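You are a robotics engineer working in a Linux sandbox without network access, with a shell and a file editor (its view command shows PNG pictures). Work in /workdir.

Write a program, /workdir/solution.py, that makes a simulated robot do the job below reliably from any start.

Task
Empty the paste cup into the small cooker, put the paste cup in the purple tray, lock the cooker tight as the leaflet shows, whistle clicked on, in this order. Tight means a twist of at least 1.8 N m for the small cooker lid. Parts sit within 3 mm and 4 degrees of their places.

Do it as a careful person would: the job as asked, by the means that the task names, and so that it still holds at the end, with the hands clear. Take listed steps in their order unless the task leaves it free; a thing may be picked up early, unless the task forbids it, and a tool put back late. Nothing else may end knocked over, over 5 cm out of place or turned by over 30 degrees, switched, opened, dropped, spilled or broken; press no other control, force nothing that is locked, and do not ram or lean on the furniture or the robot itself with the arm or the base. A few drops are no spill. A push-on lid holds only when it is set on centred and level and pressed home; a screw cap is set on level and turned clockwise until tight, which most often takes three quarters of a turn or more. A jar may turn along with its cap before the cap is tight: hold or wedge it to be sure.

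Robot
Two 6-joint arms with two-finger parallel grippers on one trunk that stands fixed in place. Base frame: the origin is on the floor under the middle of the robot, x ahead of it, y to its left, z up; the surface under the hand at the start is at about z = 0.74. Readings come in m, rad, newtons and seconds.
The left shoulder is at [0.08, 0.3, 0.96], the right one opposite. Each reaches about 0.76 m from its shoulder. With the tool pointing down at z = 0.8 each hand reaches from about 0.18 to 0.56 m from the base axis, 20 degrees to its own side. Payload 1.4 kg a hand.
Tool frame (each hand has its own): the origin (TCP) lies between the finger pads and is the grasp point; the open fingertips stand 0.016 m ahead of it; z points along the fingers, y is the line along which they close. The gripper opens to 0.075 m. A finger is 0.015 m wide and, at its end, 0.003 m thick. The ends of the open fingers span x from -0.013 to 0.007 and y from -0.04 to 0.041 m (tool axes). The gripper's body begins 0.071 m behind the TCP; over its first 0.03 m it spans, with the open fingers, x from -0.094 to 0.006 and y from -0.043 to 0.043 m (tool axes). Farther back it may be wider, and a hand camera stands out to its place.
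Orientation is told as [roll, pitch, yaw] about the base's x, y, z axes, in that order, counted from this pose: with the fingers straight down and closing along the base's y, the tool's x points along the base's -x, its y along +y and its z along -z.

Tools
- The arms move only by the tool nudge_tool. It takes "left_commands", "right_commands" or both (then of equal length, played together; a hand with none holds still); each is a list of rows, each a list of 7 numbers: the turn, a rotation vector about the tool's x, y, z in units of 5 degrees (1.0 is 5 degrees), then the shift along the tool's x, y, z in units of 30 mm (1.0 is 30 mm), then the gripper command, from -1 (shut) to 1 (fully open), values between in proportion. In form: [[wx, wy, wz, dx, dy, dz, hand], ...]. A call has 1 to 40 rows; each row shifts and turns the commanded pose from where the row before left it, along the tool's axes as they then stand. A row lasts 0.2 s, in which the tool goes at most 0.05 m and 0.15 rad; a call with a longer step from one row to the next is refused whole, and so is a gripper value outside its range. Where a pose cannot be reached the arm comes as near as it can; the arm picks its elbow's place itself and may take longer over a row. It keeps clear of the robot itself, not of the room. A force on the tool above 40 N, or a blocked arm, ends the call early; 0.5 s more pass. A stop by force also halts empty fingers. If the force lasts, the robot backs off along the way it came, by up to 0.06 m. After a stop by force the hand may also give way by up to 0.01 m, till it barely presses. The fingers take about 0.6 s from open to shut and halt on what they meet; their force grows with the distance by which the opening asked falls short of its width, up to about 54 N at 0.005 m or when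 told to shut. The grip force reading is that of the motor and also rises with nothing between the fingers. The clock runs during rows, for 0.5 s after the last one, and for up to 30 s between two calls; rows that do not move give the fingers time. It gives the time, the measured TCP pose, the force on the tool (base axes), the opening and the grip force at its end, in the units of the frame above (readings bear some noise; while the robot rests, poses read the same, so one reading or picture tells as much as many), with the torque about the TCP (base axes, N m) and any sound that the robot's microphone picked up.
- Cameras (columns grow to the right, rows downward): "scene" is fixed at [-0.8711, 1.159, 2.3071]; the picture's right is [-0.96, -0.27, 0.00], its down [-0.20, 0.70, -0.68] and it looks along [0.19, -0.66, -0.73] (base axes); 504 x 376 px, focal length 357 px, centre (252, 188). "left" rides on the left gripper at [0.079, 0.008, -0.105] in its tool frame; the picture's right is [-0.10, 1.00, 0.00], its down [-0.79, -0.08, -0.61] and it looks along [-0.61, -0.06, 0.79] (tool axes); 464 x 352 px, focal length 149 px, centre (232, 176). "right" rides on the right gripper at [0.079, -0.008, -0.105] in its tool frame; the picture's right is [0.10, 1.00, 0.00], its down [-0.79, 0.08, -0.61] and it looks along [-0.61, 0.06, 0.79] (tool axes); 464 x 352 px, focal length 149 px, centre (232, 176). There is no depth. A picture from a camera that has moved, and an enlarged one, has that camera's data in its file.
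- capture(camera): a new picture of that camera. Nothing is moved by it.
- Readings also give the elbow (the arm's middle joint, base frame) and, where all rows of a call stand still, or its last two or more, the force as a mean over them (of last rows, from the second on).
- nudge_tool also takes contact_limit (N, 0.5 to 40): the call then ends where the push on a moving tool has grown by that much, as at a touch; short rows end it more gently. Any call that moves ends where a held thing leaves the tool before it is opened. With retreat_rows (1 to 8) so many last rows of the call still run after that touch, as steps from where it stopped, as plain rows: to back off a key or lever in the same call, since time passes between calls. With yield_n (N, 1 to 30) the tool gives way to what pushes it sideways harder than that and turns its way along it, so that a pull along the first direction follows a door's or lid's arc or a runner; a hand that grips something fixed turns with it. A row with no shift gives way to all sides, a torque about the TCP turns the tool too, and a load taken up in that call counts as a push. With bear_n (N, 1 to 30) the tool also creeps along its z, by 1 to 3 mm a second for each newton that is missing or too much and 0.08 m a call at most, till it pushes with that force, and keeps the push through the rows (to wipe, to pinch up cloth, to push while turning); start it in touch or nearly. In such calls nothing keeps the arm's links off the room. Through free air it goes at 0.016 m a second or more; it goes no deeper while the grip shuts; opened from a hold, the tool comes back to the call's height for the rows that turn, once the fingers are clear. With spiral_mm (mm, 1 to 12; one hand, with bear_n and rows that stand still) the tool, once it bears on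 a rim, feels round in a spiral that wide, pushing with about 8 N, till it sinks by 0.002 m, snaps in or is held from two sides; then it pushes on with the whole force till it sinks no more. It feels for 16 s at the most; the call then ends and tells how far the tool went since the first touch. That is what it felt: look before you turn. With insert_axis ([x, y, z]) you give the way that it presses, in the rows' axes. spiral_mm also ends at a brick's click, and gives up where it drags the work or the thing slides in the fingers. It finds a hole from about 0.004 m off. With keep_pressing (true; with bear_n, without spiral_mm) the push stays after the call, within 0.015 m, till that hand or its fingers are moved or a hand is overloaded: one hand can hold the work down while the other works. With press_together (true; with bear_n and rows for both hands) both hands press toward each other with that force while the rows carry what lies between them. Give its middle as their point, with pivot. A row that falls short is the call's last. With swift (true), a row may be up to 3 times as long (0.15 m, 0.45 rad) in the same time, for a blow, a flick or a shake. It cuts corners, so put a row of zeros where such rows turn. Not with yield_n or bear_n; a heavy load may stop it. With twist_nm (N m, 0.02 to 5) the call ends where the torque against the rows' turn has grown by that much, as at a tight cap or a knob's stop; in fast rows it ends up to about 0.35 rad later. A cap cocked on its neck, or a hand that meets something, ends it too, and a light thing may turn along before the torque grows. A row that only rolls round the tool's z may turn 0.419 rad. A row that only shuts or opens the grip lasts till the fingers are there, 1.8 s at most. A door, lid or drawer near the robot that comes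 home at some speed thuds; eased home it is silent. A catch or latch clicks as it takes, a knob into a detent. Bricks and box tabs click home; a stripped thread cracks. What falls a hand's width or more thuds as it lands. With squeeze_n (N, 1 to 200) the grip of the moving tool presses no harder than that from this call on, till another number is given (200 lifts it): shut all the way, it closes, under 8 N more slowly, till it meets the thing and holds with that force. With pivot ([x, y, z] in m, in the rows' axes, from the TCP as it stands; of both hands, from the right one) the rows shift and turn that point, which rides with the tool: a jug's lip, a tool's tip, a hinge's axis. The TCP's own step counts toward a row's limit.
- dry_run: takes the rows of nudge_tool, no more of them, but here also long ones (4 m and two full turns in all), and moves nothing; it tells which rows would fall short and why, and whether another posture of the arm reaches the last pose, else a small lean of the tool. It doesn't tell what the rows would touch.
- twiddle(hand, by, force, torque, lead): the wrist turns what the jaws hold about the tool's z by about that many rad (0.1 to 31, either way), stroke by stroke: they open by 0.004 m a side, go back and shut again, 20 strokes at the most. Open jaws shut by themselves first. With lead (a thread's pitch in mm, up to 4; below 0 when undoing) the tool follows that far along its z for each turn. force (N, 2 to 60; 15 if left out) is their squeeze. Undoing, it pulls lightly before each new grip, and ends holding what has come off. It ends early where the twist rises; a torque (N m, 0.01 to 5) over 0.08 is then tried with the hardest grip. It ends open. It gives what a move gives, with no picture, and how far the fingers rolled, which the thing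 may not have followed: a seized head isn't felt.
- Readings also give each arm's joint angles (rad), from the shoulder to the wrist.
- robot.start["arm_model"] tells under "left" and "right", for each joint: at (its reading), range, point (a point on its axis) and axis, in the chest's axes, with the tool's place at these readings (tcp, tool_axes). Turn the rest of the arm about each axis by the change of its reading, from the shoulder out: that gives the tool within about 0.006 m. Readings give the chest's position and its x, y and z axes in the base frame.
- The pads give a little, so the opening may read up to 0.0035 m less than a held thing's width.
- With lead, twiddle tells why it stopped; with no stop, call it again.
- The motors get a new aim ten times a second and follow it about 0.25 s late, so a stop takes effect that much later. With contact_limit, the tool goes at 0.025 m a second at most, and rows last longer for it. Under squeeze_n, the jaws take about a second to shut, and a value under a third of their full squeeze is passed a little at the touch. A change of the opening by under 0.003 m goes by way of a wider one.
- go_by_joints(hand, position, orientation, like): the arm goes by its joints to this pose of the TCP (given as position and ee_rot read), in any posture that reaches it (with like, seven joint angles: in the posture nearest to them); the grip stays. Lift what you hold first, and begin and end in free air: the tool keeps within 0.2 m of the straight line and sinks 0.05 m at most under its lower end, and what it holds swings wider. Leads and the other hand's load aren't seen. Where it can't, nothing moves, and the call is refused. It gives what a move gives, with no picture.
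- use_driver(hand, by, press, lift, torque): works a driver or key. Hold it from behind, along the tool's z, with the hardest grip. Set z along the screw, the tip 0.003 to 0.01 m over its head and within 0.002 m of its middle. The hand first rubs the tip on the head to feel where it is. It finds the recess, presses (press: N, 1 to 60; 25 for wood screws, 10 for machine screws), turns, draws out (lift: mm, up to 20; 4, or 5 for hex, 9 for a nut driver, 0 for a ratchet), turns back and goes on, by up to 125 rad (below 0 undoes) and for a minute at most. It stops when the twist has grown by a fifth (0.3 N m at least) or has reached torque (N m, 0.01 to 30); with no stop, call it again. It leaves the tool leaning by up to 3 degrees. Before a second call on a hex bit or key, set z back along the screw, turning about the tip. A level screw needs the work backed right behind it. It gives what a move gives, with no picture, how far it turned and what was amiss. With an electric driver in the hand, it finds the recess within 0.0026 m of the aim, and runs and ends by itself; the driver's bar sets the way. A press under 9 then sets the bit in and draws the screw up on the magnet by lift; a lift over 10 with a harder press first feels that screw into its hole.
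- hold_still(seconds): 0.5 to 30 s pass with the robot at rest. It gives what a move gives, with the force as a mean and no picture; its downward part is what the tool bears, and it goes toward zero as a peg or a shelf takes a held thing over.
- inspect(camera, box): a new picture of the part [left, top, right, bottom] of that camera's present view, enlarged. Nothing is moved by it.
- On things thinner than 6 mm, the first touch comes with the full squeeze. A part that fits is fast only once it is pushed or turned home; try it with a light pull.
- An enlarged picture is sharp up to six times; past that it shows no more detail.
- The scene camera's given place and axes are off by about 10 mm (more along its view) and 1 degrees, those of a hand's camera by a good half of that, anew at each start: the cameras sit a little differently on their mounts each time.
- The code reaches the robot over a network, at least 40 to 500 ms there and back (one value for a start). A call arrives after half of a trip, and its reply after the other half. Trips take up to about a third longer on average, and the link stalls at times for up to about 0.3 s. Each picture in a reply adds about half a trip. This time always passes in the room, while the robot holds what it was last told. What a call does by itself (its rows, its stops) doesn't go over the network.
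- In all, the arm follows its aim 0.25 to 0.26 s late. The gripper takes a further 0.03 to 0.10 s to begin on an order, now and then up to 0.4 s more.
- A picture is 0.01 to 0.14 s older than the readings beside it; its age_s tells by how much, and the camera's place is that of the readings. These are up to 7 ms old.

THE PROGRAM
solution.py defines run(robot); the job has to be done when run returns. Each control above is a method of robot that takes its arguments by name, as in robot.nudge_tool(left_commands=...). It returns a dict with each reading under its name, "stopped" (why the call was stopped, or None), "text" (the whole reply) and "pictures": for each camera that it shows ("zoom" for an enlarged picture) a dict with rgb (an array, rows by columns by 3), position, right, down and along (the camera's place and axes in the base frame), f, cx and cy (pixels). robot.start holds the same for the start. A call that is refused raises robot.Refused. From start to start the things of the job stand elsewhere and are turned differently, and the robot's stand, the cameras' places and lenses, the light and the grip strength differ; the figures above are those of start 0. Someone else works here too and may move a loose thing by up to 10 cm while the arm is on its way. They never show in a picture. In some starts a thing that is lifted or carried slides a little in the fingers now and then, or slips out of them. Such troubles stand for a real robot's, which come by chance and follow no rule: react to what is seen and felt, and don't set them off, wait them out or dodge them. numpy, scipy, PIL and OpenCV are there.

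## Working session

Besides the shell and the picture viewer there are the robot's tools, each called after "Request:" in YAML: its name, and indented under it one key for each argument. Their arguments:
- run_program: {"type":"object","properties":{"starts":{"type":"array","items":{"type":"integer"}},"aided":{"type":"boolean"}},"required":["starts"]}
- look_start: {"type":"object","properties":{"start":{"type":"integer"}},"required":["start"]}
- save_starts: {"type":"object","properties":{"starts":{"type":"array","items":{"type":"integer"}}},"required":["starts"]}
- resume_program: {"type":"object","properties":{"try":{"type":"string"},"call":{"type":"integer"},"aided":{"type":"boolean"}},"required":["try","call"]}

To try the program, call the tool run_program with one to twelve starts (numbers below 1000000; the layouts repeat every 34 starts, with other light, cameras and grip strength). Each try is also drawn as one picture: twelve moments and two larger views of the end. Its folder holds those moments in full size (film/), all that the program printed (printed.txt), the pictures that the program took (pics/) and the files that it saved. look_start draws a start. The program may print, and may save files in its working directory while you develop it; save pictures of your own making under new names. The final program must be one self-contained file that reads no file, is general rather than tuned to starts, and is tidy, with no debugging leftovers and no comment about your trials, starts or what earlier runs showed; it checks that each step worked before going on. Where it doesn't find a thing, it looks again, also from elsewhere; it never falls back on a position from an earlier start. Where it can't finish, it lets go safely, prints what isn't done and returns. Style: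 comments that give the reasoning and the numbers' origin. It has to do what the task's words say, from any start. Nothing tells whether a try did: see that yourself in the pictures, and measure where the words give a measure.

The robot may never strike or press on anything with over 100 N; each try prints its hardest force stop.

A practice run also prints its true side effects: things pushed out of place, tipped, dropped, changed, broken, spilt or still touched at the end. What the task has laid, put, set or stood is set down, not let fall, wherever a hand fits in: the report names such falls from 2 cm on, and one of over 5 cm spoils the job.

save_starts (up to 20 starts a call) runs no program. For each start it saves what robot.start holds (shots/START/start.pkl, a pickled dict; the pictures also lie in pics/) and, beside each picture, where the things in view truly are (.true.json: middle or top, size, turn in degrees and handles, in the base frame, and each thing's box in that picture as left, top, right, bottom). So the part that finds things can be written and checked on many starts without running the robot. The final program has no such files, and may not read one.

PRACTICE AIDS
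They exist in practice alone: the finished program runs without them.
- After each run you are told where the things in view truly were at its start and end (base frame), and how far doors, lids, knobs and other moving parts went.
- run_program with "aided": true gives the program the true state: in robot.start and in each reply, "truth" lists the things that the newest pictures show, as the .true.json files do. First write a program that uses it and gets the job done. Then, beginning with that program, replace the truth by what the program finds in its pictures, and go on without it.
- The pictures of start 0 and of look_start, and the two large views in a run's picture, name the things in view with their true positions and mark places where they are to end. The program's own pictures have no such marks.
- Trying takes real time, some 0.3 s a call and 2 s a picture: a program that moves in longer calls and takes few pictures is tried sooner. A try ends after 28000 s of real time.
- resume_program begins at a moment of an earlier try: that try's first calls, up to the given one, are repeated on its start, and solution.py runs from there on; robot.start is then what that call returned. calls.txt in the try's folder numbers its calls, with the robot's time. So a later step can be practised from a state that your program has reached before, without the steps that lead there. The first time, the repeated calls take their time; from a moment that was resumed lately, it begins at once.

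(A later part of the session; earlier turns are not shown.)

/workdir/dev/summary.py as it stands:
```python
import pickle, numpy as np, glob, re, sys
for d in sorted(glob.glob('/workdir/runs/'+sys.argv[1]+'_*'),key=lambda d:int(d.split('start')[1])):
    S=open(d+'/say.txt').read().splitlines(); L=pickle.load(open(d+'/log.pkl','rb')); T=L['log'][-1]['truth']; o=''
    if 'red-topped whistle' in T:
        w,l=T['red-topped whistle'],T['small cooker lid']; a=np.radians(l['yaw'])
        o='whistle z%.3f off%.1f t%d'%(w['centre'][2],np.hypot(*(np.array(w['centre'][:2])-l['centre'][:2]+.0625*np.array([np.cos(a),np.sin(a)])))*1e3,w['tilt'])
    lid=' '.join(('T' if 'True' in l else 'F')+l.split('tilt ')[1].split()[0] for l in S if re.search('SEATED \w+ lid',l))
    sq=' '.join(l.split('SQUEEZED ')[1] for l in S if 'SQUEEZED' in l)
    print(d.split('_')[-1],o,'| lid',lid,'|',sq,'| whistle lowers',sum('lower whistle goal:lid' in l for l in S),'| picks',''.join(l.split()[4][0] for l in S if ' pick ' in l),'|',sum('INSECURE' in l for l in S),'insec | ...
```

```bash
cd /workdir; sed -n '/ tighten/,$p' runs/044_start100/say.txt | grep -vE " (tray|cup|whistle) s" | cut -c1-170 | head -130
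```

```text
 94 210.1 tighten
 95 214.2  travel r (0.680,-0.123,0.873) t58 miss(-0.2,-0.3,-0.4,0.1,-0.3,0.2)
 96 217.1  travel l (0.630,0.070,0.904) t63 miss(0.3,0.1,-0.1,0.5,0.1,0.0)
 98 220.4   adjust(0.00,0.00,0.00,1.57,-1.33,0.00)
 99 221.5   adjust(0.00,0.00,0.00,-2.00,1.11,0.00)
 99 221.5  settled (0.0,0.1,-0.6)
 99 221.5  settled (0.3,0.1,0.7)
101 225.4   push 2.1N l tip(174,92,117) tw0.98 F(-4,3,-0) r tip(195,-16,78) tw-0.69 F(-5,-3,1)
102 227.3   push 3.0N l tip(177,84,117) tw1.14 F(-4,5,0) r tip(196,-15,77) tw-0.97 F(1,-5,2)
103 229.2   push 3.3N l tip(181,76,117) tw1.14 F(-5,4,1) r tip(196,-15,76) tw-0.77 F(1,-4,1)
104 231.1   push 3.8N l tip(184,68,117) tw1.28 F(-5,5,-0) r tip(195,-15,77) tw-0.83 F(-0,-4,-1)
105 232.9   push 4.3N l tip(186,61,117) tw1.55 F(-5,6,2) r tip(195,-12,77) tw-0.81 F(3,-4,2)
106 234.6   push 4.6N l tip(189,53,117) tw1.78 F(-7,7,1) r tip(193,-13,76) tw-0.88 F(-3,-4,-1)
107 236.5   push 5.3N l tip(190,46,117) tw1.54 F(-5,7,1) r tip(194,-13,77) tw-1.21 F(-7,-6,2)
108 238.4   push 6.0N l tip(192,39,117) tw1.76 F(-6,8,1) r tip(195,-13,76) tw-1.27 F(-0,-6,3)
109 240.2   push 6.7N l tip(193,30,118) tw2.10 F(-6,10,1) r tip(195,-13,76) tw-1.03 F(2,-5,2)
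110 242.1   push 7.2N l tip(195,22,117) tw2.18 F(-6,10,1) r tip(195,-13,77) tw-0.96 F(5,-6,-1)
111 244.0   push 7.9N l tip(195,12,116) tw2.16 F(-5,11,0) r tip(195,-13,77) tw-1.12 F(4,-6,-2)
112 245.9   push 8.2N l tip(195,3,117) tw2.01 F(-4,10,-0) r tip(195,-13,77) tw-1.10 F(2,-6,-2)
113 247.7   push 8.6N l tip(197,-2,116) tw2.63 F(-5,13,0) r tip(195,-13,77) tw-1.78 F(-0,-9,-1)
    TEXT right hand out of reach, approached as far as the arm can: row 1 (row 1: the arm would meet the other arm; short by 0.009 m and 0.035 rad)
114 248.6    TROUBLE an arm came too close to the robot
    TEXT left hand out of reach, approached as far as the arm can: row 1 (row 1: the arm would meet the other arm; short by 0.004 m and 0.017 rad)
    TEXT right hand out of reach, approached as far as the arm can: row 1 (row 1: the arm would meet the other arm; short by 0.038 m and 0.105 rad)
115 249.5    TROUBLE an arm came too close to the robot
    TEXT left hand out of reach, approached as far as the arm can: row 1 (row 1: the arm would meet the other arm; short by 0.023 m and 0.07 rad)
    TEXT right hand out of reach, approached as far as the arm can: row 1 (row 1: the arm would meet the other arm; short by 0.021 m and 0.052 rad)
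    TEXT left joints allow a turn about the tool's z of: [1.745, -2.269]
    TEXT right joints allow a turn about the tool's z of: [0.524, -1.396]
    TEXT stops so far: 1
    TEXT stopped in row 1 (left hand): the arm was blocked (hand on something outside); the commanded pose is now the measured one
116 250.2    TROUBLE stopped in row 1 (left hand): the arm was blocked (hand on something outside); the commanded pose is now the measured one
116 250.2  SQUEEZED (-1.1,-4.4) twist 1.78
118 254.9  straight l to(0.668,-0.043,0.905) miss(-0.9,-1.1,-7.5) rot(0.4,0.1,0.1)
119 257.2  straight r to(0.682,-0.110,0.884) miss(0.5,0.2,0.0) rot(-0.2,0.2,0.0)
119 257.2  look_at lid
120 262.6   travel l (0.301,0.478,1.079) t19 miss(-0.4,0.0,0.1,-0.0,-0.3,0.3)
121 267.9   travel r (0.456,-0.165,0.980) t5 miss(0.2,-0.4,0.8,-0.1,0.2,-0.2)
122 267.9   + r lid s0.7 at(0.4936,-0.0718,0.8380)y-0.9 l0.3 err(-0.9,2.2,1.0)y-0.9 0.98/0.95 0.95/0.58 !3
122 267.9  TROUBLE the lid is not tight
122 267.9 recover  
122 267.9  travel l (0.300,0.477,1.079) t19 miss(-0.3,-0.0,0.3,0.1,-0.3,0.4)
123 270.4  jaws l 75 -> 74.8
124 273.7  travel r (0.301,-0.481,1.081) t21 miss(-0.3,-0.6,0.6,-1.0,0.3,-0.2)
125 275.1  jaws r 75 -> 75.1
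125 275.1  search 
126 277.4   travel r (0.327,-0.300,1.081) t20 miss(-0.1,-0.5,0.3,0.2,0.1,-0.1)
127 277.4   + r lid s0.8 at(0.4921,-0.0707,0.8379)y-0.8 l0.2 err(-2.4,3.3,0.9)y-0.8 0.98/0.81 0.78/0.19 !1
127 277.4   + r pot s0.5 at(0.4927,-0.0716,0.7398)y1.2 l0.2 err(-2.3,2.3,-0.2)y0.2 0.89/0.26 1.00/0.63 !1
127 277.4  look_at lid
128 282.7   travel r (0.459,-0.162,0.975) t5 miss(0.2,1.1,-0.6,0.8,0.6,-0.3)
129 282.7   + r lid s0.8 at(0.4929,-0.0718,0.8378)y-0.6 l0.3 err(-1.6,2.2,0.8)y-0.6 0.94/0.96 0.95/0.60 !2
129 282.7 tighten
130 289.5  travel r (0.657,-0.116,0.867) t63 miss(0.6,-0.7,1.1,-0.6,-0.3,0.6)
131 294.6  travel l (0.652,-0.026,0.909) t64 miss(-0.4,-0.7,0.8,-0.5,-0.2,-0.2)
133 298.1   adjust(0.00,0.00,0.00,1.45,-0.48,0.00)
134 299.3   adjust(0.00,0.00,0.00,-2.00,2.00,0.00)
135 300.3   adjust(0.00,0.00,0.00,-1.47,0.25,0.00)
135 300.3  settled (0.6,0.3,-0.5)
135 300.3  settled (0.1,-0.6,-0.8)
137 304.1   push 2.3N l tip(177,6,120) tw1.26 F(-7,7,0) r tip(173,-18,72) tw-0.99 F(-4,-5,0)
138 305.8   push 4.6N l tip(179,3,121) tw1.43 F(-3,8,1) r tip(173,-18,72) tw-1.50 F(-2,-9,3)
139 307.5   push 6.2N l tip(179,1,120) tw1.96 F(-6,11,2) r tip(173,-18,72) tw-1.68 F(-4,-9,1)
140 309.1   push 8.1N l tip(178,-1,121) tw2.18 F(-5,12,1) r tip(173,-17,71) tw-1.91 F(-4,-11,3)
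141 310.8   push 9.8N l tip(178,-3,121) tw2.45 F(-6,13,3) r tip(172,-17,72) tw-2.31 F(-6,-12,1)
    TEXT left joints allow a turn about the tool's z of: [1.745, -2.269]
    TEXT right joints allow a turn about the tool's z of: [0.698, -1.222]
    TEXT stops so far: 2
    TEXT stopped in row 1 (left hand): the arm was blocked (hand on something outside); the commanded pose is now the measured one
142 311.6    TROUBLE stopped in row 1 (left hand): the arm was blocked (hand on something outside); the commanded pose is now the measured one
    TEXT left joints allow a turn about the tool's z of: [1.745, -2.269]
    TEXT right joints allow a turn about the tool's z of: [0.698, -1.222]
    TEXT stops so far: 3
    TEXT stopped in row 3 (left hand): the arm was blocked (hand on something outside); the commanded pose is now the measured one
143 312.8    TROUBLE stopped in row 3 (left hand): the arm was blocked (hand on something outside); the commanded pose is now the measured one
    TEXT left hand out of reach, approached as far as the arm can: row 3 (row 3: the arm would meet the other arm; short by 0.014 m and 0.035 rad)
    TEXT right hand out of reach, approached as far as the arm can: row 3 (row 3: the arm would meet the other arm; short by 0.012 m and 0.035 rad)
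    TEXT left joints allow a turn about the tool's z of: [1.745, -2.269]
    TEXT right joints allow a turn about the tool's z of: [0.698, -1.222]
    TEXT stops so far: 4
    TEXT stopped in row 4 (left hand): the arm was blocked (hand on something outside); the commanded pose is now the measured one
144 314.1    TROUBLE stopped in row 4 (left hand): the arm was blocked (hand on something outside); the commanded pose is now the measured one
144 314.1  SQUEEZED (-1.8,-4.5) twist 2.31
146 318.8  straight l to(0.657,-0.038,0.908) miss(0.2,1.1,-4.7) rot(0.0,-0.0,-0.0)
147 321.1  straight r to(0.660,-0.116,0.876) miss(-1.7,-0.0,-9.0) rot(-0.3,0.3,0.8)
147 321.1  look_at lid
148 326.3   travel l (0.298,0.478,1.083) t20 miss(-0.2,-0.3,-0.4,0.6,0.3,-0.1)
149 332.0   travel r (0.458,-0.167,0.980) t5 miss(-0.3,-0.3,0.5,0.2,0.1,-0.3)
150 332.0   + r lid s0.7 at(0.4946,-0.0699,0.8380)y-2.5 l0.1 err(-1.0,1.9,1.0)y-0.5 0.95/0.95 0.96/0.54 !1
150 332.0  TROUBLE the lid is not tight
150 332.0 recover  
150 332.0  travel l (0.297,0.478,1.082) t19 miss(-0.2,-0.4,-0.2,0.7,0.4,-0.2)
151 334.4  jaws l 75 -> 75.2
152 337.8  travel r (0.300,-0.480,1.081) t20 miss(0.1,-0.2,-0.1,-0.0,-0.1,0.1)
153 339.2  jaws r 75 -> 74.9
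153 339.2  search 
154 341.5   travel r (0.326,-0.302,1.082) t20 miss(-0.5,-0.8,0.3,0.3,0.2,0.1)
155 341.5   + r lid s0.8 at(0.4940,-0.0698,0.8378)y-2.6 l0.1 err(-1.6,2.0,0.8)y-0.6 0.98/0.80 0.72/0.18 !1
155 341.5   + r pot s0.5 at(0.4944,-0.0699,0.7400)y-0.9 l0.1 err(-1.6,1.1,-0.0)y0.1 0.94/0.25 0.96/0.59 !1
155 341.5  look_at lid
156 346.7   travel r (0.460,-0.162,0.976) t5 miss(-0.0,0.1,0.8,-0.1,0.6,-0.3)
157 346.7   + r lid s0.7 at(0.4944,-0.0702,0.8379)y-2.4 l0.1 err(-1.1,1.6,0.9)y-0.4 0.97/0.96 0.95/0.59 !1
157 346.7 tighten
158 353.4  travel r (0.662,-0.120,0.871) t58 miss(0.6,0.3,-0.8,-0.4,-0.3,0.5)
159 358.5  travel l (0.662,-0.027,0.912) t64 miss(-0.1,0.5,-2.1,1.3,0.2,0.0)
160 360.8  settled (-0.2,0.3,-0.5)
161 361.9   adjust(0.00,0.00,0.00,-0.74,-0.54,0.00)
161 361.9  settled (0.1,0.1,-0.7)
163 366.0   push 2.3N l tip(174,5,114) tw1.14 F(-6,6,1) r tip(177,-18,74) tw-0.53 F(5,-4,0)
164 367.7   push 4.6N l tip(174,3,114) tw1.58 F(-7,9,2) r tip(177,-18,75) tw-1.15 F(0,-7,-3)
165 369.4   push 6.3N l tip(175,-1,115) tw1.87 F(-6,11,0) r tip(176,-18,74) tw-1.70 F(-4,-9,-0)
166 371.0   push 7.8N l tip(176,-3,115) tw2.33 F(-8,13,2) r tip(176,-18,74) tw-2.16 F(-4,-12,0)
    TEXT left hand out of reach, approached as far as the arm can: row 2 (row 2: the arm would meet the other arm; short by 0.004 m and 0.017 rad)
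167 372.2    TROUBLE an arm came too close to the robot
    TEXT left hand out of reach, approached as far as the arm can: row 1 (row 1: the arm would meet the other arm; short by 0.037 m and 0.105 rad)
    TEXT right hand out of reach, approached as far as the arm can: row 1 (row 1: the arm would meet the other arm; short by 0.006 m and 0.017 rad)
168 373.1    TROUBLE an arm came too close to the robot
    TEXT left hand out of reach, approached as far as the arm can: row 1 (row 1: the arm would meet the other arm; short by 0.035 m and 0.087 rad)
    TEXT right hand out of reach, approached as far as the arm can: row 1 (row 1: the arm would meet the other arm; short by 0.033 m and 0.087 rad)
    TEXT left joints allow a turn about the tool's z of: [1.745, -0.524]
    TEXT right joints allow a turn about the tool's z of: [0.524, -1.222]
    TEXT stops so far: 5
    TEXT stopped in row 1 (left hand): the arm was blocked (hand on something outside); the commanded pose is now the measured one
169 373.8    TROUBLE stopped in row 1 (left hand): the arm was blocked (hand on something outside); the commanded pose is now the measured one
169 373.8  SQUEEZED (-2.0,-5.5) twist 2.16
171 378.7  straight l to(0.654,-0.046,0.900) miss(-3.3,0.5,-13.1) rot(0.8,0.6,-0.5)
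172 381.0  straight r to(0.653,-0.119,0.869) miss(-2.6,0.4,-9.5) rot(-0.7,0.2,0.5)
172 381.0  look_at lid
173 386.2   travel l (0.299,0.479,1.080) t20 miss(0.1,-0.4,0.4,-0.1,-0.4,0.7)
174 391.7   travel r (0.461,-0.163,0.980) t4 miss(0.1,-0.0,-0.0,0.4,-0.1,-0.2)
```

```bash
cd /workdir; sed -n '/^174 /,$p' runs/044_start100/say.txt | grep -vE " (tray|cup|whistle) s|joints allow|stops so far" | cut -c1-190 | sed -n 12,75p
```

```text
180 401.2   MISS r lid s0.8 at(0.4961,-0.0681,0.8381)y-4.5 l0.1 err(-1.6,1.5,1.1)y-0.5 0.66/0.52 0.87/0.09 !0
180 401.2   + r pot s0.5 at(0.4955,-0.0682,0.7400)y-2.9 l0.2 err(-2.6,0.9,-0.0)y0.1 0.82/0.25 1.00/0.69 !1
181 409.8   travel l (0.327,0.302,1.081) t19 miss(0.4,-0.2,-0.2,0.7,-0.3,0.4)
182 409.8    detect lid False 0.32,0.52,0.49,0 0.18,0.35,0.57,7 0.19,0.29,0.49,8
182 409.8   MISS l lid s0.9 at(0.4958,-0.0682,0.8380)y-4.4 l0.2 err(-1.9,1.5,1.0)y-0.4 0.66/0.67 0.30/0.29 !0
182 409.8   + l pot s0.6 at(0.4955,-0.0685,0.7401)y-3.9 l0.0 err(-2.6,0.7,0.1)y-0.9 0.63/0.17 0.88/0.54 !4
183 418.6   travel r (0.352,-0.097,1.049) t18 miss(0.3,0.3,0.1,-0.7,-0.0,-0.1)
184 418.6   + r lid s0.9 at(0.4956,-0.0685,0.8381)y-4.5 l0.1 err(-2.0,1.2,1.1)y-0.5 0.97/0.80 0.94/0.26 !3
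184 418.6   + r pot s0.4 at(0.4955,-0.0681,0.7402)y-3.6 l0.0 err(-2.6,1.1,0.2)y-0.6 0.71/0.26 0.80/0.73 !5
184 418.6  look_at lid
185 424.9   travel r (0.421,-0.083,0.982) t5 miss(0.1,-0.2,0.1,0.3,0.0,0.1)
186 424.9   + r lid s0.6 at(0.4958,-0.0689,0.8382)y-4.1 l0.0 err(-1.8,0.8,1.2)y-0.1 1.00/1.01 0.95/0.92 !5
186 424.9   + r pot s0.4 at(0.4958,-0.0688,0.7399)y-3.5 l0.1 err(-2.3,0.3,-0.1)y-0.5 1.00/0.87 !2
186 424.9 tighten
187 430.6  travel r (0.657,-0.130,0.867) t57 miss(0.3,-0.3,0.8,-0.5,-0.6,0.6)
188 434.7  travel l (0.658,-0.031,0.910) t64 miss(-0.2,-0.6,0.4,-0.1,-0.0,-0.1)
190 438.0   adjust(0.00,0.00,0.00,0.80,-0.63,0.00)
191 439.1   adjust(0.00,0.00,0.00,-0.92,0.32,0.00)
191 439.1  settled (0.1,0.1,-1.0)
191 439.1  settled (0.3,-0.3,-0.9)
193 442.9   push 2.3N l tip(182,5,130) tw0.96 F(-4,6,1) r tip(176,-15,77) tw-0.84 F(-2,-4,1)
193 442.9  SQUEEZED (0.0,-0.6) twist 0.00
195 447.6  straight l to(0.660,-0.040,0.911) miss(1.1,-0.6,-3.2) rot(0.0,-0.0,-0.0)
196 449.9  straight r to(0.659,-0.120,0.877) miss(-0.1,-0.1,-7.2) rot(-0.2,0.2,0.3)
196 449.9  look_at lid
197 455.1   travel l (0.301,0.480,1.081) t20 miss(-0.2,-0.1,-0.0,-0.1,0.0,0.0)
198 458.2   travel r (0.454,-0.173,1.127) t35 miss(-0.5,-0.0,-0.8,0.6,0.2,-0.5)
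199 458.2   + r lid s0.9 at(0.4956,-0.0654,0.8381)y-4.6 l0.2 err(-2.1,4.2,1.1)y-0.6 0.83/0.82 0.88/0.22 !1
199 458.2   + r pot s0.6 at(0.4956,-0.0668,0.7398)y-3.0 l0.5 err(-3.5,2.3,-0.2)y0.0 1.00/0.34 1.00/0.79 !3
199 458.2  TROUBLE the lid turns freely
199 458.2 recover  
199 458.2  travel l (0.300,0.479,1.080) t20 miss(-0.1,-0.1,0.1,0.1,0.1,-0.1)
200 461.4  jaws l 75 -> 74.8
201 464.9  travel r (0.299,-0.480,1.081) t19 miss(-0.0,0.0,-0.2,0.3,-0.1,-0.1)
202 466.4  jaws r 75 -> 75.2
202 466.4  search 
203 468.7   travel r (0.327,-0.299,1.081) t20 miss(-0.2,-0.7,0.4,0.1,0.7,-0.0)
204 468.7   + r lid s0.8 at(0.4960,-0.0658,0.8379)y-4.3 l0.4 err(-1.7,3.9,0.9)y-0.3 0.97/0.79 0.85/0.12 !2
204 468.7  look_at lid
205 474.6   travel r (0.422,-0.081,0.979) t5 miss(0.3,-0.3,0.7,-0.2,-0.3,-0.3)
206 474.6   + r lid s0.6 at(0.4966,-0.0695,0.8379)y-4.2 l0.5 err(-1.0,0.1,0.9)y-0.2 1.00/0.99 0.91/0.98 !1
206 474.6 set_lid
206 474.6  pick lid right 
207 480.6   travel r (0.601,-0.074,0.982) t41 miss(0.1,-0.1,0.2,-0.6,0.1,0.1)
208 480.6   + r lid s0.4 at(0.4959,-0.0695,0.8382)y-4.3 l0.3 err(-1.7,0.1,1.2)y-0.3 1.00/1.18 1.00/0.35 !1
209 484.0   straight r to(0.601,-0.077,0.918) miss(-2.1,0.8,-5.3) rot(0.3,0.8,0.1)
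210 484.0   + r lid s0.5 at(0.4962,-0.0696,0.8381)y-4.4 l0.3 err(-1.5,0.0,1.1)y-0.4 0.94/0.92 1.00/0.25 !2
211 486.7   straight r to(0.601,-0.077,0.871) miss(-0.5,1.6,1.1) rot(0.1,0.4,-0.4)
211 486.7   settled (-0.2,0.8,0.6)
212 488.1   jaws r 0 -> 38.3
    TEXT stopped in row 10 (right hand): the held thing left the tool; the commanded pose is now the measured one
213 490.9     TROUBLE stopped in row 10 (right hand): the held thing left the tool; the commanded pose is now the measured one
ABORTED
real 1953 s, 213 calls, 50 pictures {'inspect': 59, 'nudge_tool': 1756, 'capture': 53} cpu 69
```

```bash
cd /workdir; python3 dev/summary.py 044; python3 dev/summary.py 041; for d in runs/044_* runs/041_*; do echo "$d $(grep -cE 'would meet the other' $d/say.txt) meet, $(grep -cE 'TEXT stopped.*blocked' $d/say.txt) blocked; $(grep ' push ' $d/say.txt | tail -1 | cut -c12-120)"; done
```

```text
start69 whistle z0.889 off0.9 t0 | lid T0.2 | (0.0,-2.7) twist 2.81 (-1.7,-4.8) twist 2.83 | whistle lowers 1 | picks rllrrrl | 0 insec | real 1792 s, 235 calls, 71 pictures  cpu 97
start70 whistle z0.889 off0.5 t0 | lid T0.6 | (-0.8,0.1) twist 3.42 | whistle lowers 1 | picks rrrrrrr | 0 insec | real 1329 s, 222 calls, 64 pictures  cpu 77
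start71 whistle z0.889 off0.5 t0 | lid F1.5 T0.6 | (-3.1,-4.5) twist 2.75 | whistle lowers 1 | picks rllrrllr | 0 insec | real 1620 s, 249 calls, 80 pictures  cpu 133
start73 whistle z0.889 off0.7 t0 | lid F1.2 T0.2 | (-1.1,-0.6) twist 2.78 | whistle lowers 1 | picks rrrrl | 0 insec | real 1230 s, 180 calls, 59 pictures  cpu 63
start77 whistle z0.889 off0.8 t0 | lid F1.9 T0.2 | (-1.1,-1.3) twist 3.16 | whistle lowers 1 | picks rlllrrlr | 0 insec | real 1555 s, 232 calls, 72 pictures  cpu 121
start80 whistle z0.889 off0.6 t0 | lid T0.8 | (-2.9,-4.1) twist 2.87 | whistle lowers 1 | picks llrl | 0 insec | real 1174 s, 154 calls, 48 pictures  cpu 62
start82 whistle z0.889 off0.3 t0 | lid T0.2 | (-0.1,-1.4) twist 2.63 | whistle lowers 1 | picks llrrrrl | 1 insec | real 1381 s, 207 calls, 63 pictures  cpu 75
start90 whistle z0.890 off0.5 t0 | lid T0.7 | (-2.4,-5.9) twist 3.32 | whistle lowers 1 | picks rlrrrr | 0 insec | real 1261 s, 190 calls, 57 pictures  cpu 94
start98 whistle z0.889 off0.9 t0 | lid F1.2 T0.3 | (-0.9,-0.6) twist 3.67 | whistle lowers 1 | picks llrr | 0 insec | real 1154 s, 156 calls, 52 pictures  cpu 50
start99 whistle z0.889 off0.2 t0 | lid T0.5 | (-1.5,-1.9) twist 3.05 | whistle lowers 1 | picks rlrr | 0 insec | real 1107 s, 155 calls, 47 pictures  cpu 48
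start100 whistle z0.759 off369.6 t0 | lid T0.5 | (-1.1,-4.4) twist 1.78 (-1.8,-4.5) twist 2.31 (-2.0,-5.5) twist 2.16 (0.0,-0.6) twist 0.00 | whistle lowers 0 | picks rlrr | 0 insec | real 1953 s, 213 calls, 50 pictures  cpu 69
start101 whistle z0.889 off0.2 t0 | lid T1.0 | (-0.6,0.4) twist 3.26 | whistle lowers 1 | picks lrlrrll | 0 insec | real 1511 s, 228 calls, 72 pictures  cpu 109
start15 whistle z0.889 off0.6 t0 | lid T0.3 | (-2.3,-2.8) twist 3.10 | whistle lowers 1 | picks cgglw | 0 insec | real 1686 s, 175 calls, 57 pictures  cpu 79
start17 whistle z0.889 off0.2 t0 | lid T0.6 | (-1.6,-1.0) twist 3.08 | whistle lowers 1 | picks cglww | 0 insec | real 1683 s, 166 calls, 53 pictures  cpu 64
start19 whistle z0.889 off1.2 t0 | lid F0.9 T0.2 | (0.3,0.8) twist 2.62 | whistle lowers 1 | picks cgglllw | 0 insec | real 1667 s, 236 calls, 75 pictures  cpu 88
start20 whistle z0.889 off0.4 t0 | lid T0.2 | (-1.0,-1.2) twist 2.65 | whistle lowers 1 | picks cglw | 0 insec | real 1376 s, 159 calls, 50 pictures  cpu 57
start21 whistle z0.889 off0.7 t0 | lid T0.5 | (-3.1,-2.8) twist 3.00 | whistle lowers 1 | picks cglw | 0 insec | real 808 s, 152 calls, 47 pictures  cpu 58
start23 whistle z0.889 off0.4 t0 | lid T0.6 | (-1.5,-2.6) twist 2.81 | whistle lowers 1 | picks cgllw | 0 insec | real 1452 s, 159 calls, 50 pictures  cpu 63
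start24 whistle z0.889 off0.2 t0 | lid T0.8 | (-0.7,-1.4) twist 3.42 | whistle lowers 1 | picks cglw | 0 insec | real 1483 s, 170 calls, 55 pictures  cpu 68
start25 whistle z0.889 off0.8 t0 | lid F2.0 T0.2 | (-0.6,-2.8) twist 2.92 | whistle lowers 1 | picks ccglww | 1 insec | real 2897 s, 203 calls, 65 pictures  cpu 95
start26 whistle z0.889 off0.9 t0 | lid F2.3 F1.0 F1.5 F1.0 T0.9 | (-0.7,-1.2) twist 3.13 | whistle lowers 1 | picks cglw | 0 insec | real 1654 s, 188 calls, 61 pictures  cpu 63
start27 whistle z0.889 off0.9 t0 | lid T0.6 | (-2.0,-2.9) twist 2.86 | whistle lowers 1 | picks cgllllw | 0 insec | real 1757 s, 227 calls, 65 pictures  cpu 88
start28 whistle z0.889 off0.9 t0 | lid T0.7 | (-1.1,-0.8) twist 3.43 | whistle lowers 1 | picks cglw | 0 insec | real 1411 s, 169 calls, 53 pictures  cpu 58
start29 whistle z0.889 off0.6 t0 | lid T0.4 | (-0.7,-1.0) twist 3.08 | whistle lowers 1 | picks cgllw | 0 insec | real 1589 s, 163 calls, 51 pictures  cpu 60
runs/044_start100 12 meet, 5 blocked;  push 2.3N l tip(182,5,130) tw0.96 F(-4,6,1) r tip(176,-15,77) tw-0.84 F(-2,-4,1)
runs/044_start101 0 meet, 0 blocked;  push 10.3N l tip(198,-16,74) tw-3.26 F(-2,18,3) r tip(197,15,114) tw4.23 F(-9,-20,6)
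runs/044_start69 1 meet, 1 blocked;  push 10.8N l tip(194,-2,113) tw3.19 F(-5,18,2) r tip(200,-20,77) tw-2.83 F(-5,-13,1)
runs/044_start70 0 meet, 0 blocked;  push 13.3N l tip(199,-17,70) tw-3.42 F(9,14,-1) r tip(196,14,120) tw3.97 F(-12,-17,3)
runs/044_start71 1 meet, 0 blocked;  push 8.3N l tip(196,-24,70) tw-2.75 F(6,13,-1) r tip(201,-2,111) tw3.63 F(-11,-15,7)
runs/044_start73 0 meet, 0 blocked;  push 8.6N l tip(196,-18,73) tw-2.78 F(1,14,3) r tip(199,12,111) tw3.22 F(-6,-16,5)
runs/044_start77 0 meet, 0 blocked;  push 11.2N l tip(199,-18,74) tw-3.16 F(8,14,1) r tip(196,10,116) tw3.88 F(-13,-15,5)
runs/044_start80 0 meet, 0 blocked;  push 13.6N l tip(184,-23,80) tw-2.87 F(9,13,0) r tip(197,-0,114) tw4.22 F(-17,-14,3)
runs/044_start82 1 meet, 0 blocked;  push 12.0N l tip(189,10,110) tw2.43 F(1,13,2) r tip(193,-14,77) tw-3.13 F(-9,-13,2)
runs/044_start90 0 meet, 0 blocked;  push 9.3N l tip(198,-22,73) tw-3.32 F(6,16,0) r tip(195,-6,117) tw4.16 F(-14,-16,8)
runs/044_start98 0 meet, 0 blocked;  push 12.3N l tip(198,-17,75) tw-3.67 F(9,16,-0) r tip(197,12,112) tw3.95 F(-12,-17,7)
runs/044_start99 0 meet, 0 blocked;  push 11.1N l tip(195,-19,76) tw-3.05 F(6,15,4) r tip(196,7,112) tw4.10 F(-14,-16,5)
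runs/041_start15 0 meet, 0 blocked;  push 11.8N l tip(190,-22,73) tw-3.10 F(11,12,-1) r tip(198,4,114) tw3.57 F(-13,-13,5)
runs/041_start17 0 meet, 0 blocked;  push 10.1N l tip(199,-20,71) tw-3.08 F(6,15,0) r tip(198,10,111) tw3.73 F(-10,-16,5)
runs/041_start19 0 meet, 0 blocked;  push 10.1N l tip(192,-13,78) tw-2.62 F(-2,14,4) r tip(193,17,115) tw3.10 F(2,-16,-0)
runs/041_start20 0 meet, 0 blocked;  push 11.3N l tip(176,-17,76) tw-2.65 F(7,13,3) r tip(177,10,114) tw3.43 F(-12,-16,4)
runs/041_start21 0 meet, 0 blocked;  push 11.1N l tip(189,-24,73) tw-3.00 F(10,13,0) r tip(195,5,116) tw3.95 F(-12,-16,5)
runs/041_start23 0 meet, 0 blocked;  push 10.6N l tip(196,-19,76) tw-2.81 F(5,14,0) r tip(196,5,112) tw3.95 F(-13,-15,4)
runs/041_start24 0 meet, 0 blocked;  push 12.6N l tip(199,-17,73) tw-3.42 F(9,15,3) r tip(196,9,111) tw4.17 F(-14,-17,4)
runs/041_start25 0 meet, 0 blocked;  push 10.0N l tip(197,-16,76) tw-2.92 F(4,15,2) r tip(197,4,112) tw3.66 F(-12,-15,6)
runs/041_start26 0 meet, 0 blocked;  push 11.9N l tip(197,-16,76) tw-3.13 F(6,15,2) r tip(198,10,112) tw3.99 F(-14,-15,5)
runs/041_start27 0 meet, 0 blocked;  push 11.5N l tip(195,-21,75) tw-2.86 F(6,15,2) r tip(195,4,111) tw4.32 F(-15,-16,5)
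runs/041_start28 0 meet, 0 blocked;  push 10.9N l tip(200,-18,73) tw-3.43 F(10,14,1) r tip(197,11,112) tw3.99 F(-14,-15,5)
runs/041_start29 0 meet, 0 blocked;  push 10.3N l tip(197,-16,76) tw-3.08 F(6,15,3) r tip(198,10,113) tw3.93 F(-12,-16,4)/workdir/dev/summary.py:7: SyntaxWarning: invalid escape sequence '\w'
  lid=' '.join(('T' if 'True' in l else 'F')+l.split('tilt ')[1].split()[0] for l in S if re.search('SEATED \w+ lid',l))
/workdir/dev/summary.py:7: SyntaxWarning: invalid escape sequence '\w'
  lid=' '.join(('T' if 'True' in l else 'F')+l.split('tilt ')[1].split()[0] for l in S if re.search('SEATED \w+ lid',l))
```

```bash
cd /workdir; ls; wc -l src/*.py; ls runs | tail -15
```

```text
dev
old
pics
runs
shots
solution.py
src
start0
tmp
tools
    24 src/00_head.py
    89 src/10_geometry.py
   254 src/20_arm.py
   330 src/30_things.py
   493 src/40_vision.py
   374 src/50_plan.py
   359 src/60_hands.py
   300 src/70_job.py
  2223 total
043_start33
043_start4
043_start7
044_start100
044_start101
044_start69
044_start70
044_start71
044_start73
044_start77
044_start80
044_start82
044_start90
044_start98
044_start99
```

```bash
cd /workdir; cat src/70_job.py
```

```text
# ----------------------------------------------------------------------- job

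class Job(Hands):
    """The steps in the order of the task and of the leaflet. Each may be called again after a trouble."""

    def survey(self):
        world = self.world
        things = [thing for thing in world.things if thing.edges]
        if world.tray.pose is None:
            for arm in self.arms:
                any(world.calibrate(arm) for _ in range(2))
            self.motors.follow({arm: np.linspace(arm.q, lookout(arm, *LOOKOUTS[0]), 20) for arm in self.arms})
        self.search(things)
        world.place_leaflet(self.first_pictures[-4:])  # again, now that the things have calibrated the arms
        posts = upright(*origin(world.gasket.world())[:2], TABLE, heading(world.tray.world()) + 45 * DEG)
        world.put(world.posts, posts, np.zeros(6), world.tray)
        feet = np.vstack([place(thing.world(), thing.skin[(thing.skin[:, 2] == 0) & (
            (length(thing.skin) < 0.1) | (thing is world.tray))]) for thing in things])[:, :2]
        world.area = feet.min(0) + 0.02, feet.max(0) - 0.02

    def aim_cup(self):
        """Hold the cup over the pot, tipped by 30 degrees, well short of running. Gives the poses of the pour."""
        cup, pot = self.world.cup, self.world.pot
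        arm = cup.holder()
        score, poses = self.plan.pour(arm, cup.pose)
        if not np.isfinite(score):
            self.free_hands()
            raise Trouble("the cup cannot be tipped over the pot as it is held")
        before, path = pot.world(), arm.solve(pot.world() @ poses @ invert(cup.pose))
        watcher = self.watch(arm, place(before, pot.skin), path[[0, 3, 7, -1]])
        self.motors.follow({arm: path[:4]}, 0.5)
        secure = self.secure(arm, cup)
        if not secure or pot not in self.scan(watcher) or not self.unmoved(pot, before):
            self.motors.follow({arm: path[3::-1]}, 0.5)
            if secure:
                raise Trouble("the pot is not where it was")
            self.free_hands()
            raise Trouble("the cup has slid in the fingers")
        return poses

    def empty_cup(self):
        cup, pot = self.world.cup, self.world.pot
        cup.full = True
        for _ in range(3):
            if not cup.holder():
                if lean(cup.world()) > 45 * DEG:
                    raise Trouble("the cup has fallen over with the paste in it")
                self.pick(cup, *self.plan.transfer(cup, self.plan.tray_places))
        if not cup.holder():
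            raise Trouble("the cup keeps moving")
        arm, poses = cup.holder(), self.aim_cup()
        path = arm.solve(pot.world() @ poses @ invert(cup.pose))
        self.motors.follow({arm: path[4:]}, 0.28)
        # The paste is thick: it gets time, and a light shake for what clings.
        self.motors.send({arm: [arm.command]}, rest=20)
        self.motors.follow({arm: path[[-2, -1, -2, -1]]}, 0.8)
        self.motors.send({arm: [arm.command]}, rest=15)
        cup.full, cup.weight = False, 0.6
        self.bear(cup)
        cup.spots = [(STEEL, points, weight) for _, points, weight in cup.spots]
        self.motors.follow({arm: path[::-1]}, 0.6)
        self.see(arm, cup)

    def cup_in_tray(self):
        cup = self.world.cup
        return self.world.in_tray(origin(cup.world())) and lean(cup.world()) < 10 * DEG

    def stow_cup(self):
        world, cup = self.world, self.world.cup
        self.fetch(cup, self.plan.tray_places)
        self.set_down(cup, self.plan.tray_places)
        arm = self.look_at(cup)
        if not self.cup_in_tray():
            raise Trouble("the cup does not stand in the tray")
        # From above, paste colours the whole inside of the cup; a drop on the lip hardly counts.
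        inside = [(YELLOW, np.vstack([ring(radius, 0.072, 12) for radius in (0.007, 0.014, 0.02)]), 1)]
        if world.shoot(arm, world.frame(arm, [cup])).spot_score(invert(arm.camera()) @ cup.world(), inside) > 0.15:
            raise Trouble("there is still paste in the cup", redo=self.empty_cup)

    def seated(self, thing, support, height, play, tilt=3.0):
        """Whether a thing is within its play of a support's axis, within 4 mm of a height, and level to a tilt."""
        pose = invert(support.world()) @ thing.world()
        return length(origin(pose)[:2]) < play and abs(pose[2, 3] - height) < 0.004 and lean(pose) < tilt * DEG

    def lay_gasket(self):
        gasket, pot = self.world.gasket, self.world.pot
        # The outer finger comes to rest on the rim or just inside it, with the gasket in its recess or just over it.
        goal = Goal(pot, shift(z=POT_TOP)[None], entry=0.0)
        self.fetch(gasket, lambda: goal)
        arm, (_, seat, watcher) = gasket.holder(), self.carry(gasket, lambda: goal)
        self.lower(gasket, goal, seat, watcher)
        if not self.seated(gasket, pot, POT_TOP - 0.0005, 0.0025):
            raise Trouble("the gasket has strayed on the way down")
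        self.release(gasket, pot, opening=0.013)  # any wider, and that finger would shove the pot
        seen = any(gasket in self.see(eye, gasket, pot) for eye in (watcher, arm))
        if not seen or not self.seated(gasket, pot, GASKET_SEAT, 0.003):
            raise Trouble("the gasket does not lie in its seat")

    def seat_gasket(self):
        world, gasket, pot = self.world, self.world.gasket, self.world.pot
        pot.spots[0] = (GLOSS, *pot.spots[0][1:])  # from now on the rim may look black as well as grey
        # One that has slipped into its recess, which leaves it 1.5 mm of play, is best left there.
        if gasket.holder() or not self.seated(gasket, pot, GASKET_SEAT, 0.0015):
            self.lay_gasket()
        elif gasket.parent is None:
            world.put(gasket, gasket.world(), spread(1, 0, 1, 2), pot)

    def level_lid(self, watcher, tilt):
        """Press the lowered lid level, twice if need be. Gives whether it is then seated to within a tilt."""
        lid, pot, arm = self.world.lid, self.world.pot, self.world.lid.holder()
        self.see(watcher, lid, pot)
        for _ in range(2):
            now = invert(pot.world()) @ lid.world()
            level = pot.world() @ upright(*origin(now)[:2], LID_SEAT, heading(now))
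            arm.force, arm.point = -3 * UP, origin(lid.pose)
            self.motors.follow({arm: self.plan.line(arm, level @ invert(lid.pose))}, 0.15, touch=True)
            self.check_grip(arm, lid)
            if lid in self.see(watcher, lid, pot) and self.seated(lid, pot, LID_SEAT, 0.005, tilt):
                return True
        return False

    def set_lid(self):
        gasket, lid, pot = self.world.gasket, self.world.lid, self.world.pot
        if pot.parent is lid:
            return
        # The far side goes in first. Weight on the handle tips a loose lid, which then cocks with that side on the rim.
        seat = upright(0, 0, LID_SEAT, LOCK_TURN) @ shift(-0.08) @ turn(1, -1.5 * DEG) @ shift(0.08)
        goal = Goal(pot, seat[None], entry=0.008)
        self.fetch(lid, lambda: goal)
        gasket.hidden = pot.hidden = False
        arm, (_, seat, watcher) = lid.holder(), self.carry(lid, lambda: goal)
        if not self.seated(gasket, pot, GASKET_SEAT, 0.004):
            raise Trouble("the gasket has left its seat", redo=self.seat_gasket)
        gasket.hidden = True
        # Let go askew, it would topple. The camera tells its tilt to a degree; cocked on the rim, it leans by 2.
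        for tilt in (1.1, 1.2, 1.3, 1.4):
            self.lower(lid, goal, seat, watcher)
            if self.level_lid(watcher, tilt):
                break
            self.bear(lid)
            self.rise(arm, 0.02)
        else:
            raise Trouble("the lid does not go into its seat")
        # The first 10 degrees take little twist and bring the lugs under the rim; then it must not be lifted again.
        arc = pot.world() @ turn(2, np.linspace(0, -10, 11) * DEG) @ invert(pot.world())
        try:
            self.motors.follow({arm: arm.solve(arc @ arm.tool())}, 0.15, touch=True)
        finally:
            self.release(lid, pot)
        self.see(watcher, lid, pot)

    def lock_angle(self):
        return -heading(self.world.pot.pose)

    def squeeze(self, roles, poses):
        """Push the lid's handle on in short steps until it stands. Gives the handles' angles and the twist felt."""
        pot, radius = self.world.pot.world(), roles[0][2]
        angles, push, twist, stops = np.array([0, self.lock_angle()]), 0.4, 0.0, 0
        while push < 1.6 * TWIST and stops < 3:
            # Both hands push along one line, so that the cooker does not slide.
            across, goal = (pot @ turn(2, angles.mean()))[:3, 1], angles[1] - LOCK_STEP
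            for arm, way, *_ in roles:
                arm.force, arm.point = way * push / radius * across, PUSH_POINT
            try:
                self.motors.follow({arm: self.plan.line(arm, tool) for arm, tool in poses(0, goal).items()}, 0.15, True)
            except Trouble:  # the robot may take a stiff spot for a blocked arm
                stops += 1
            x, y, z = np.transpose([place(invert(pot) @ arm.tool(), PUSH_POINT[None])[0] for arm, *_ in roles])
            before, now = angles, np.arctan2(y + [0.014, -0.014], x)
            if now[1] - now[0] < -8 * DEG or abs(z - [PUSH_HEIGHT[1], PUSH_HEIGHT[-1]]).max() > 0.013:
                break  # a hand has slipped off, or there is no stop
            # Friction makes the hand that holds read low, so the smaller reading is a lower bound.
            felt = min(abs(arm.wrench[2] + np.cross(origin(arm.tool() - pot), arm.wrench[3:])[2]) for arm in self.arms)
            angles, twist = now, max(twist, felt)
            headway = np.diff(before - now)[0] / LOCK_STEP
            if felt > TWIST and headway < 0.4:
                break
            push += 0.05 + 0.35 * np.clip(1 - headway, 0, 1)
        for arm in self.arms:
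            arm.force = np.zeros(3)
        return angles, twist

    def tighten(self):
        """One hand's shut fingers stop the pot's handle while the other's push the lid's handle onto it."""
        world, plan, lid, pot = self.world, self.plan, self.world.lid, self.world.pot
        roles = plan.pushers(pot.world())
        if roles is None:
            raise Trouble("the handles are out of reach")

        def poses(pot_angle, lid_angle):
            return {arm: plan.push_poses(pot.world(), way, pot_angle if way > 0 else lid_angle, *pose)
                    for arm, way, *pose in roles}

        for arm, *_ in roles:
            q = arm.solve(shift(z=0.05) @ poses(-8 * DEG, self.lock_angle() + 8 * DEG)[arm])
            if arm is roles[0][0]:
                self.make_way(arm, q)
            arm.opening = 0.0
            self.travel(arm, q)
        beside = poses(-5 * DEG, self.lock_angle() + 5 * DEG)
        self.motors.follow({arm: plan.line(arm, tool) for arm, tool in beside.items()}, 0.3)
        for arm, tool in beside.items():
            if length(origin(arm.tool() - tool)) > 0.015:
                raise Trouble("something is in the way beside the handles")
            self.settle(arm, PUSH_POINT, place(tool, PUSH_POINT[None])[0], gauge(tool, 6, 4, 2))
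        touching = poses(0, self.lock_angle())
        self.motors.follow({arm: plan.line(arm, tool) for arm, tool in touching.items()}, 0.15, touch=True)
        angles, twist = self.squeeze(roles, poses)
        apart = poses(angles[0] - 6 * DEG, angles[1] + 6 * DEG)
        if twist > 1.0:  # else the hands may have pushed nothing but air
            world.couple(pot.world() @ turn(2, angles[1]), max(angles[1] - angles[0], 0))
        self.motors.send({arm: np.linspace(arm.command, arm.aim(arm.solve(tool)), 8) for arm, tool in apart.items()})
        for arm in self.arms:
            self.rise(arm, 0.07, 0.4)
        self.look_at(lid)
        if self.lock_angle() < 6 * DEG and twist < 1.0:
            world.put(pot, pot.world(), spread(0.2, 3, 3, 0.3))
            pot.hidden = True
            raise Trouble("the lid turns freely", redo=self.set_lid)
        if self.lock_angle() > 6 * DEG or twist < TWIST:
            raise Trouble("the lid is not tight")

    def press_whistle(self):
        """Press the whistle onto the pin, at one spot after another until it is heard to snap."""
        whistle, lid = self.world.whistle, self.world.lid
        # At first it is only lowered half way onto the pin, so that it presses little if it misses.
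        goal = Goal(lid, shift(z=PIN_TOP - 0.005)[None], entry=0.005)
        self.fetch(whistle, lambda: goal)
        _, seat, watcher = self.carry(whistle, lambda: goal)
        self.motors.heard = ""
        # It finds the pin from 2.8 mm off. The hand's camera tells distances worst, so these are tried first.
        aside = (seat @ invert(whistle.pose))[:3, 1]
        for offset in ((0, 0), (4, 0), (-4, 0), (2, 3), (-2, -3), (2, -3), (-2, 3), (8, 0), (-8, 0)):
            way = np.dot(offset, [np.cross(aside, UP), aside]) / 1000
            self.lower(whistle, goal, shift(*way[:2]) @ seat, watcher)
            for force in (1, 3, 5, 8):
                self.press(whistle, force)
                if "snap" in self.motors.heard:
                    self.press(whistle, 0)
                    return self.release(whistle, lid)
            self.bear(whistle)
            self.rise(whistle.holder(), 0.012)
        raise Trouble("the whistle has not clicked on")

    def click_whistle(self):
        whistle, lid = self.world.whistle, self.world.lid
        if whistle.parent is not lid:
            self.press_whistle()
        self.world.put(whistle, lid.world() @ shift(z=WHISTLE_SEAT), spread(1, 0, 1, 2), lid)
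        self.look_at(whistle)

    def check_cup(self):
        """The hands, and others, have worked beside the cup since it was put away."""
        if not self.world.cup.holder():
            self.look_at(self.world.cup)
        if self.world.cup.holder() or not self.cup_in_tray():
            self.stow_cup()

    def withdraw(self):
        with contextlib.suppress(Trouble):
            self.free_hands()
        for arm in self.arms:
            self.park(arm)
            thing = self.world.held(arm)
            if thing:  # no proper place was found for it, so it is lowered to the table where it is parked
                self.rise(arm, TABLE - place(thing.world(), thing.skin)[:, 2].min())
                self.release(thing)

    def work(self, steps):
        """Carry out steps of (method, things needed, words) in order. Gives the words for those not done."""
        methods, index, fresh = [step[0] for step in steps], 0, True
        troubles = dict.fromkeys(methods, 0)
        while index < len(steps) and max(troubles.values()) < 6:
            method, needed, _ = steps[index]
            try:
                if not fresh:
                    self.recover(needed, again=troubles[method] % 3 == 2)
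                method()
                index, fresh = index + 1, True
            except Trouble as trouble:
                print("Trouble: %s." % trouble)
                troubles[method] += 1
                index, fresh = methods.index(trouble.redo or method), False
        return [words for _, _, words in steps[index:]]


def run(robot):
    job = Job(robot)
    tray, pot, lid, cup, gasket, whistle, *_ = job.world.things
    undone = job.work([
        (job.survey, [], "find the things"),
        (job.empty_cup, [cup, pot], "empty the paste cup into the cooker"),
        (job.stow_cup, [cup, tray], "put the cup in the tray"),
        (job.seat_gasket, [gasket, pot], "lay the gasket in the rim"),
        (job.set_lid, [lid, pot], "set the lid on"),
        (job.tighten, [lid], "turn the lid tight"),
        (job.click_whistle, [whistle, lid], "click the whistle on"),
        (job.check_cup, [cup, tray], "see that the cup still stands in the tray")])
    undone += job.work([(job.withdraw, [], "clear the hands")])
    print("Not done: %s." % "; ".join(undone) if undone else "All steps are done.")
```

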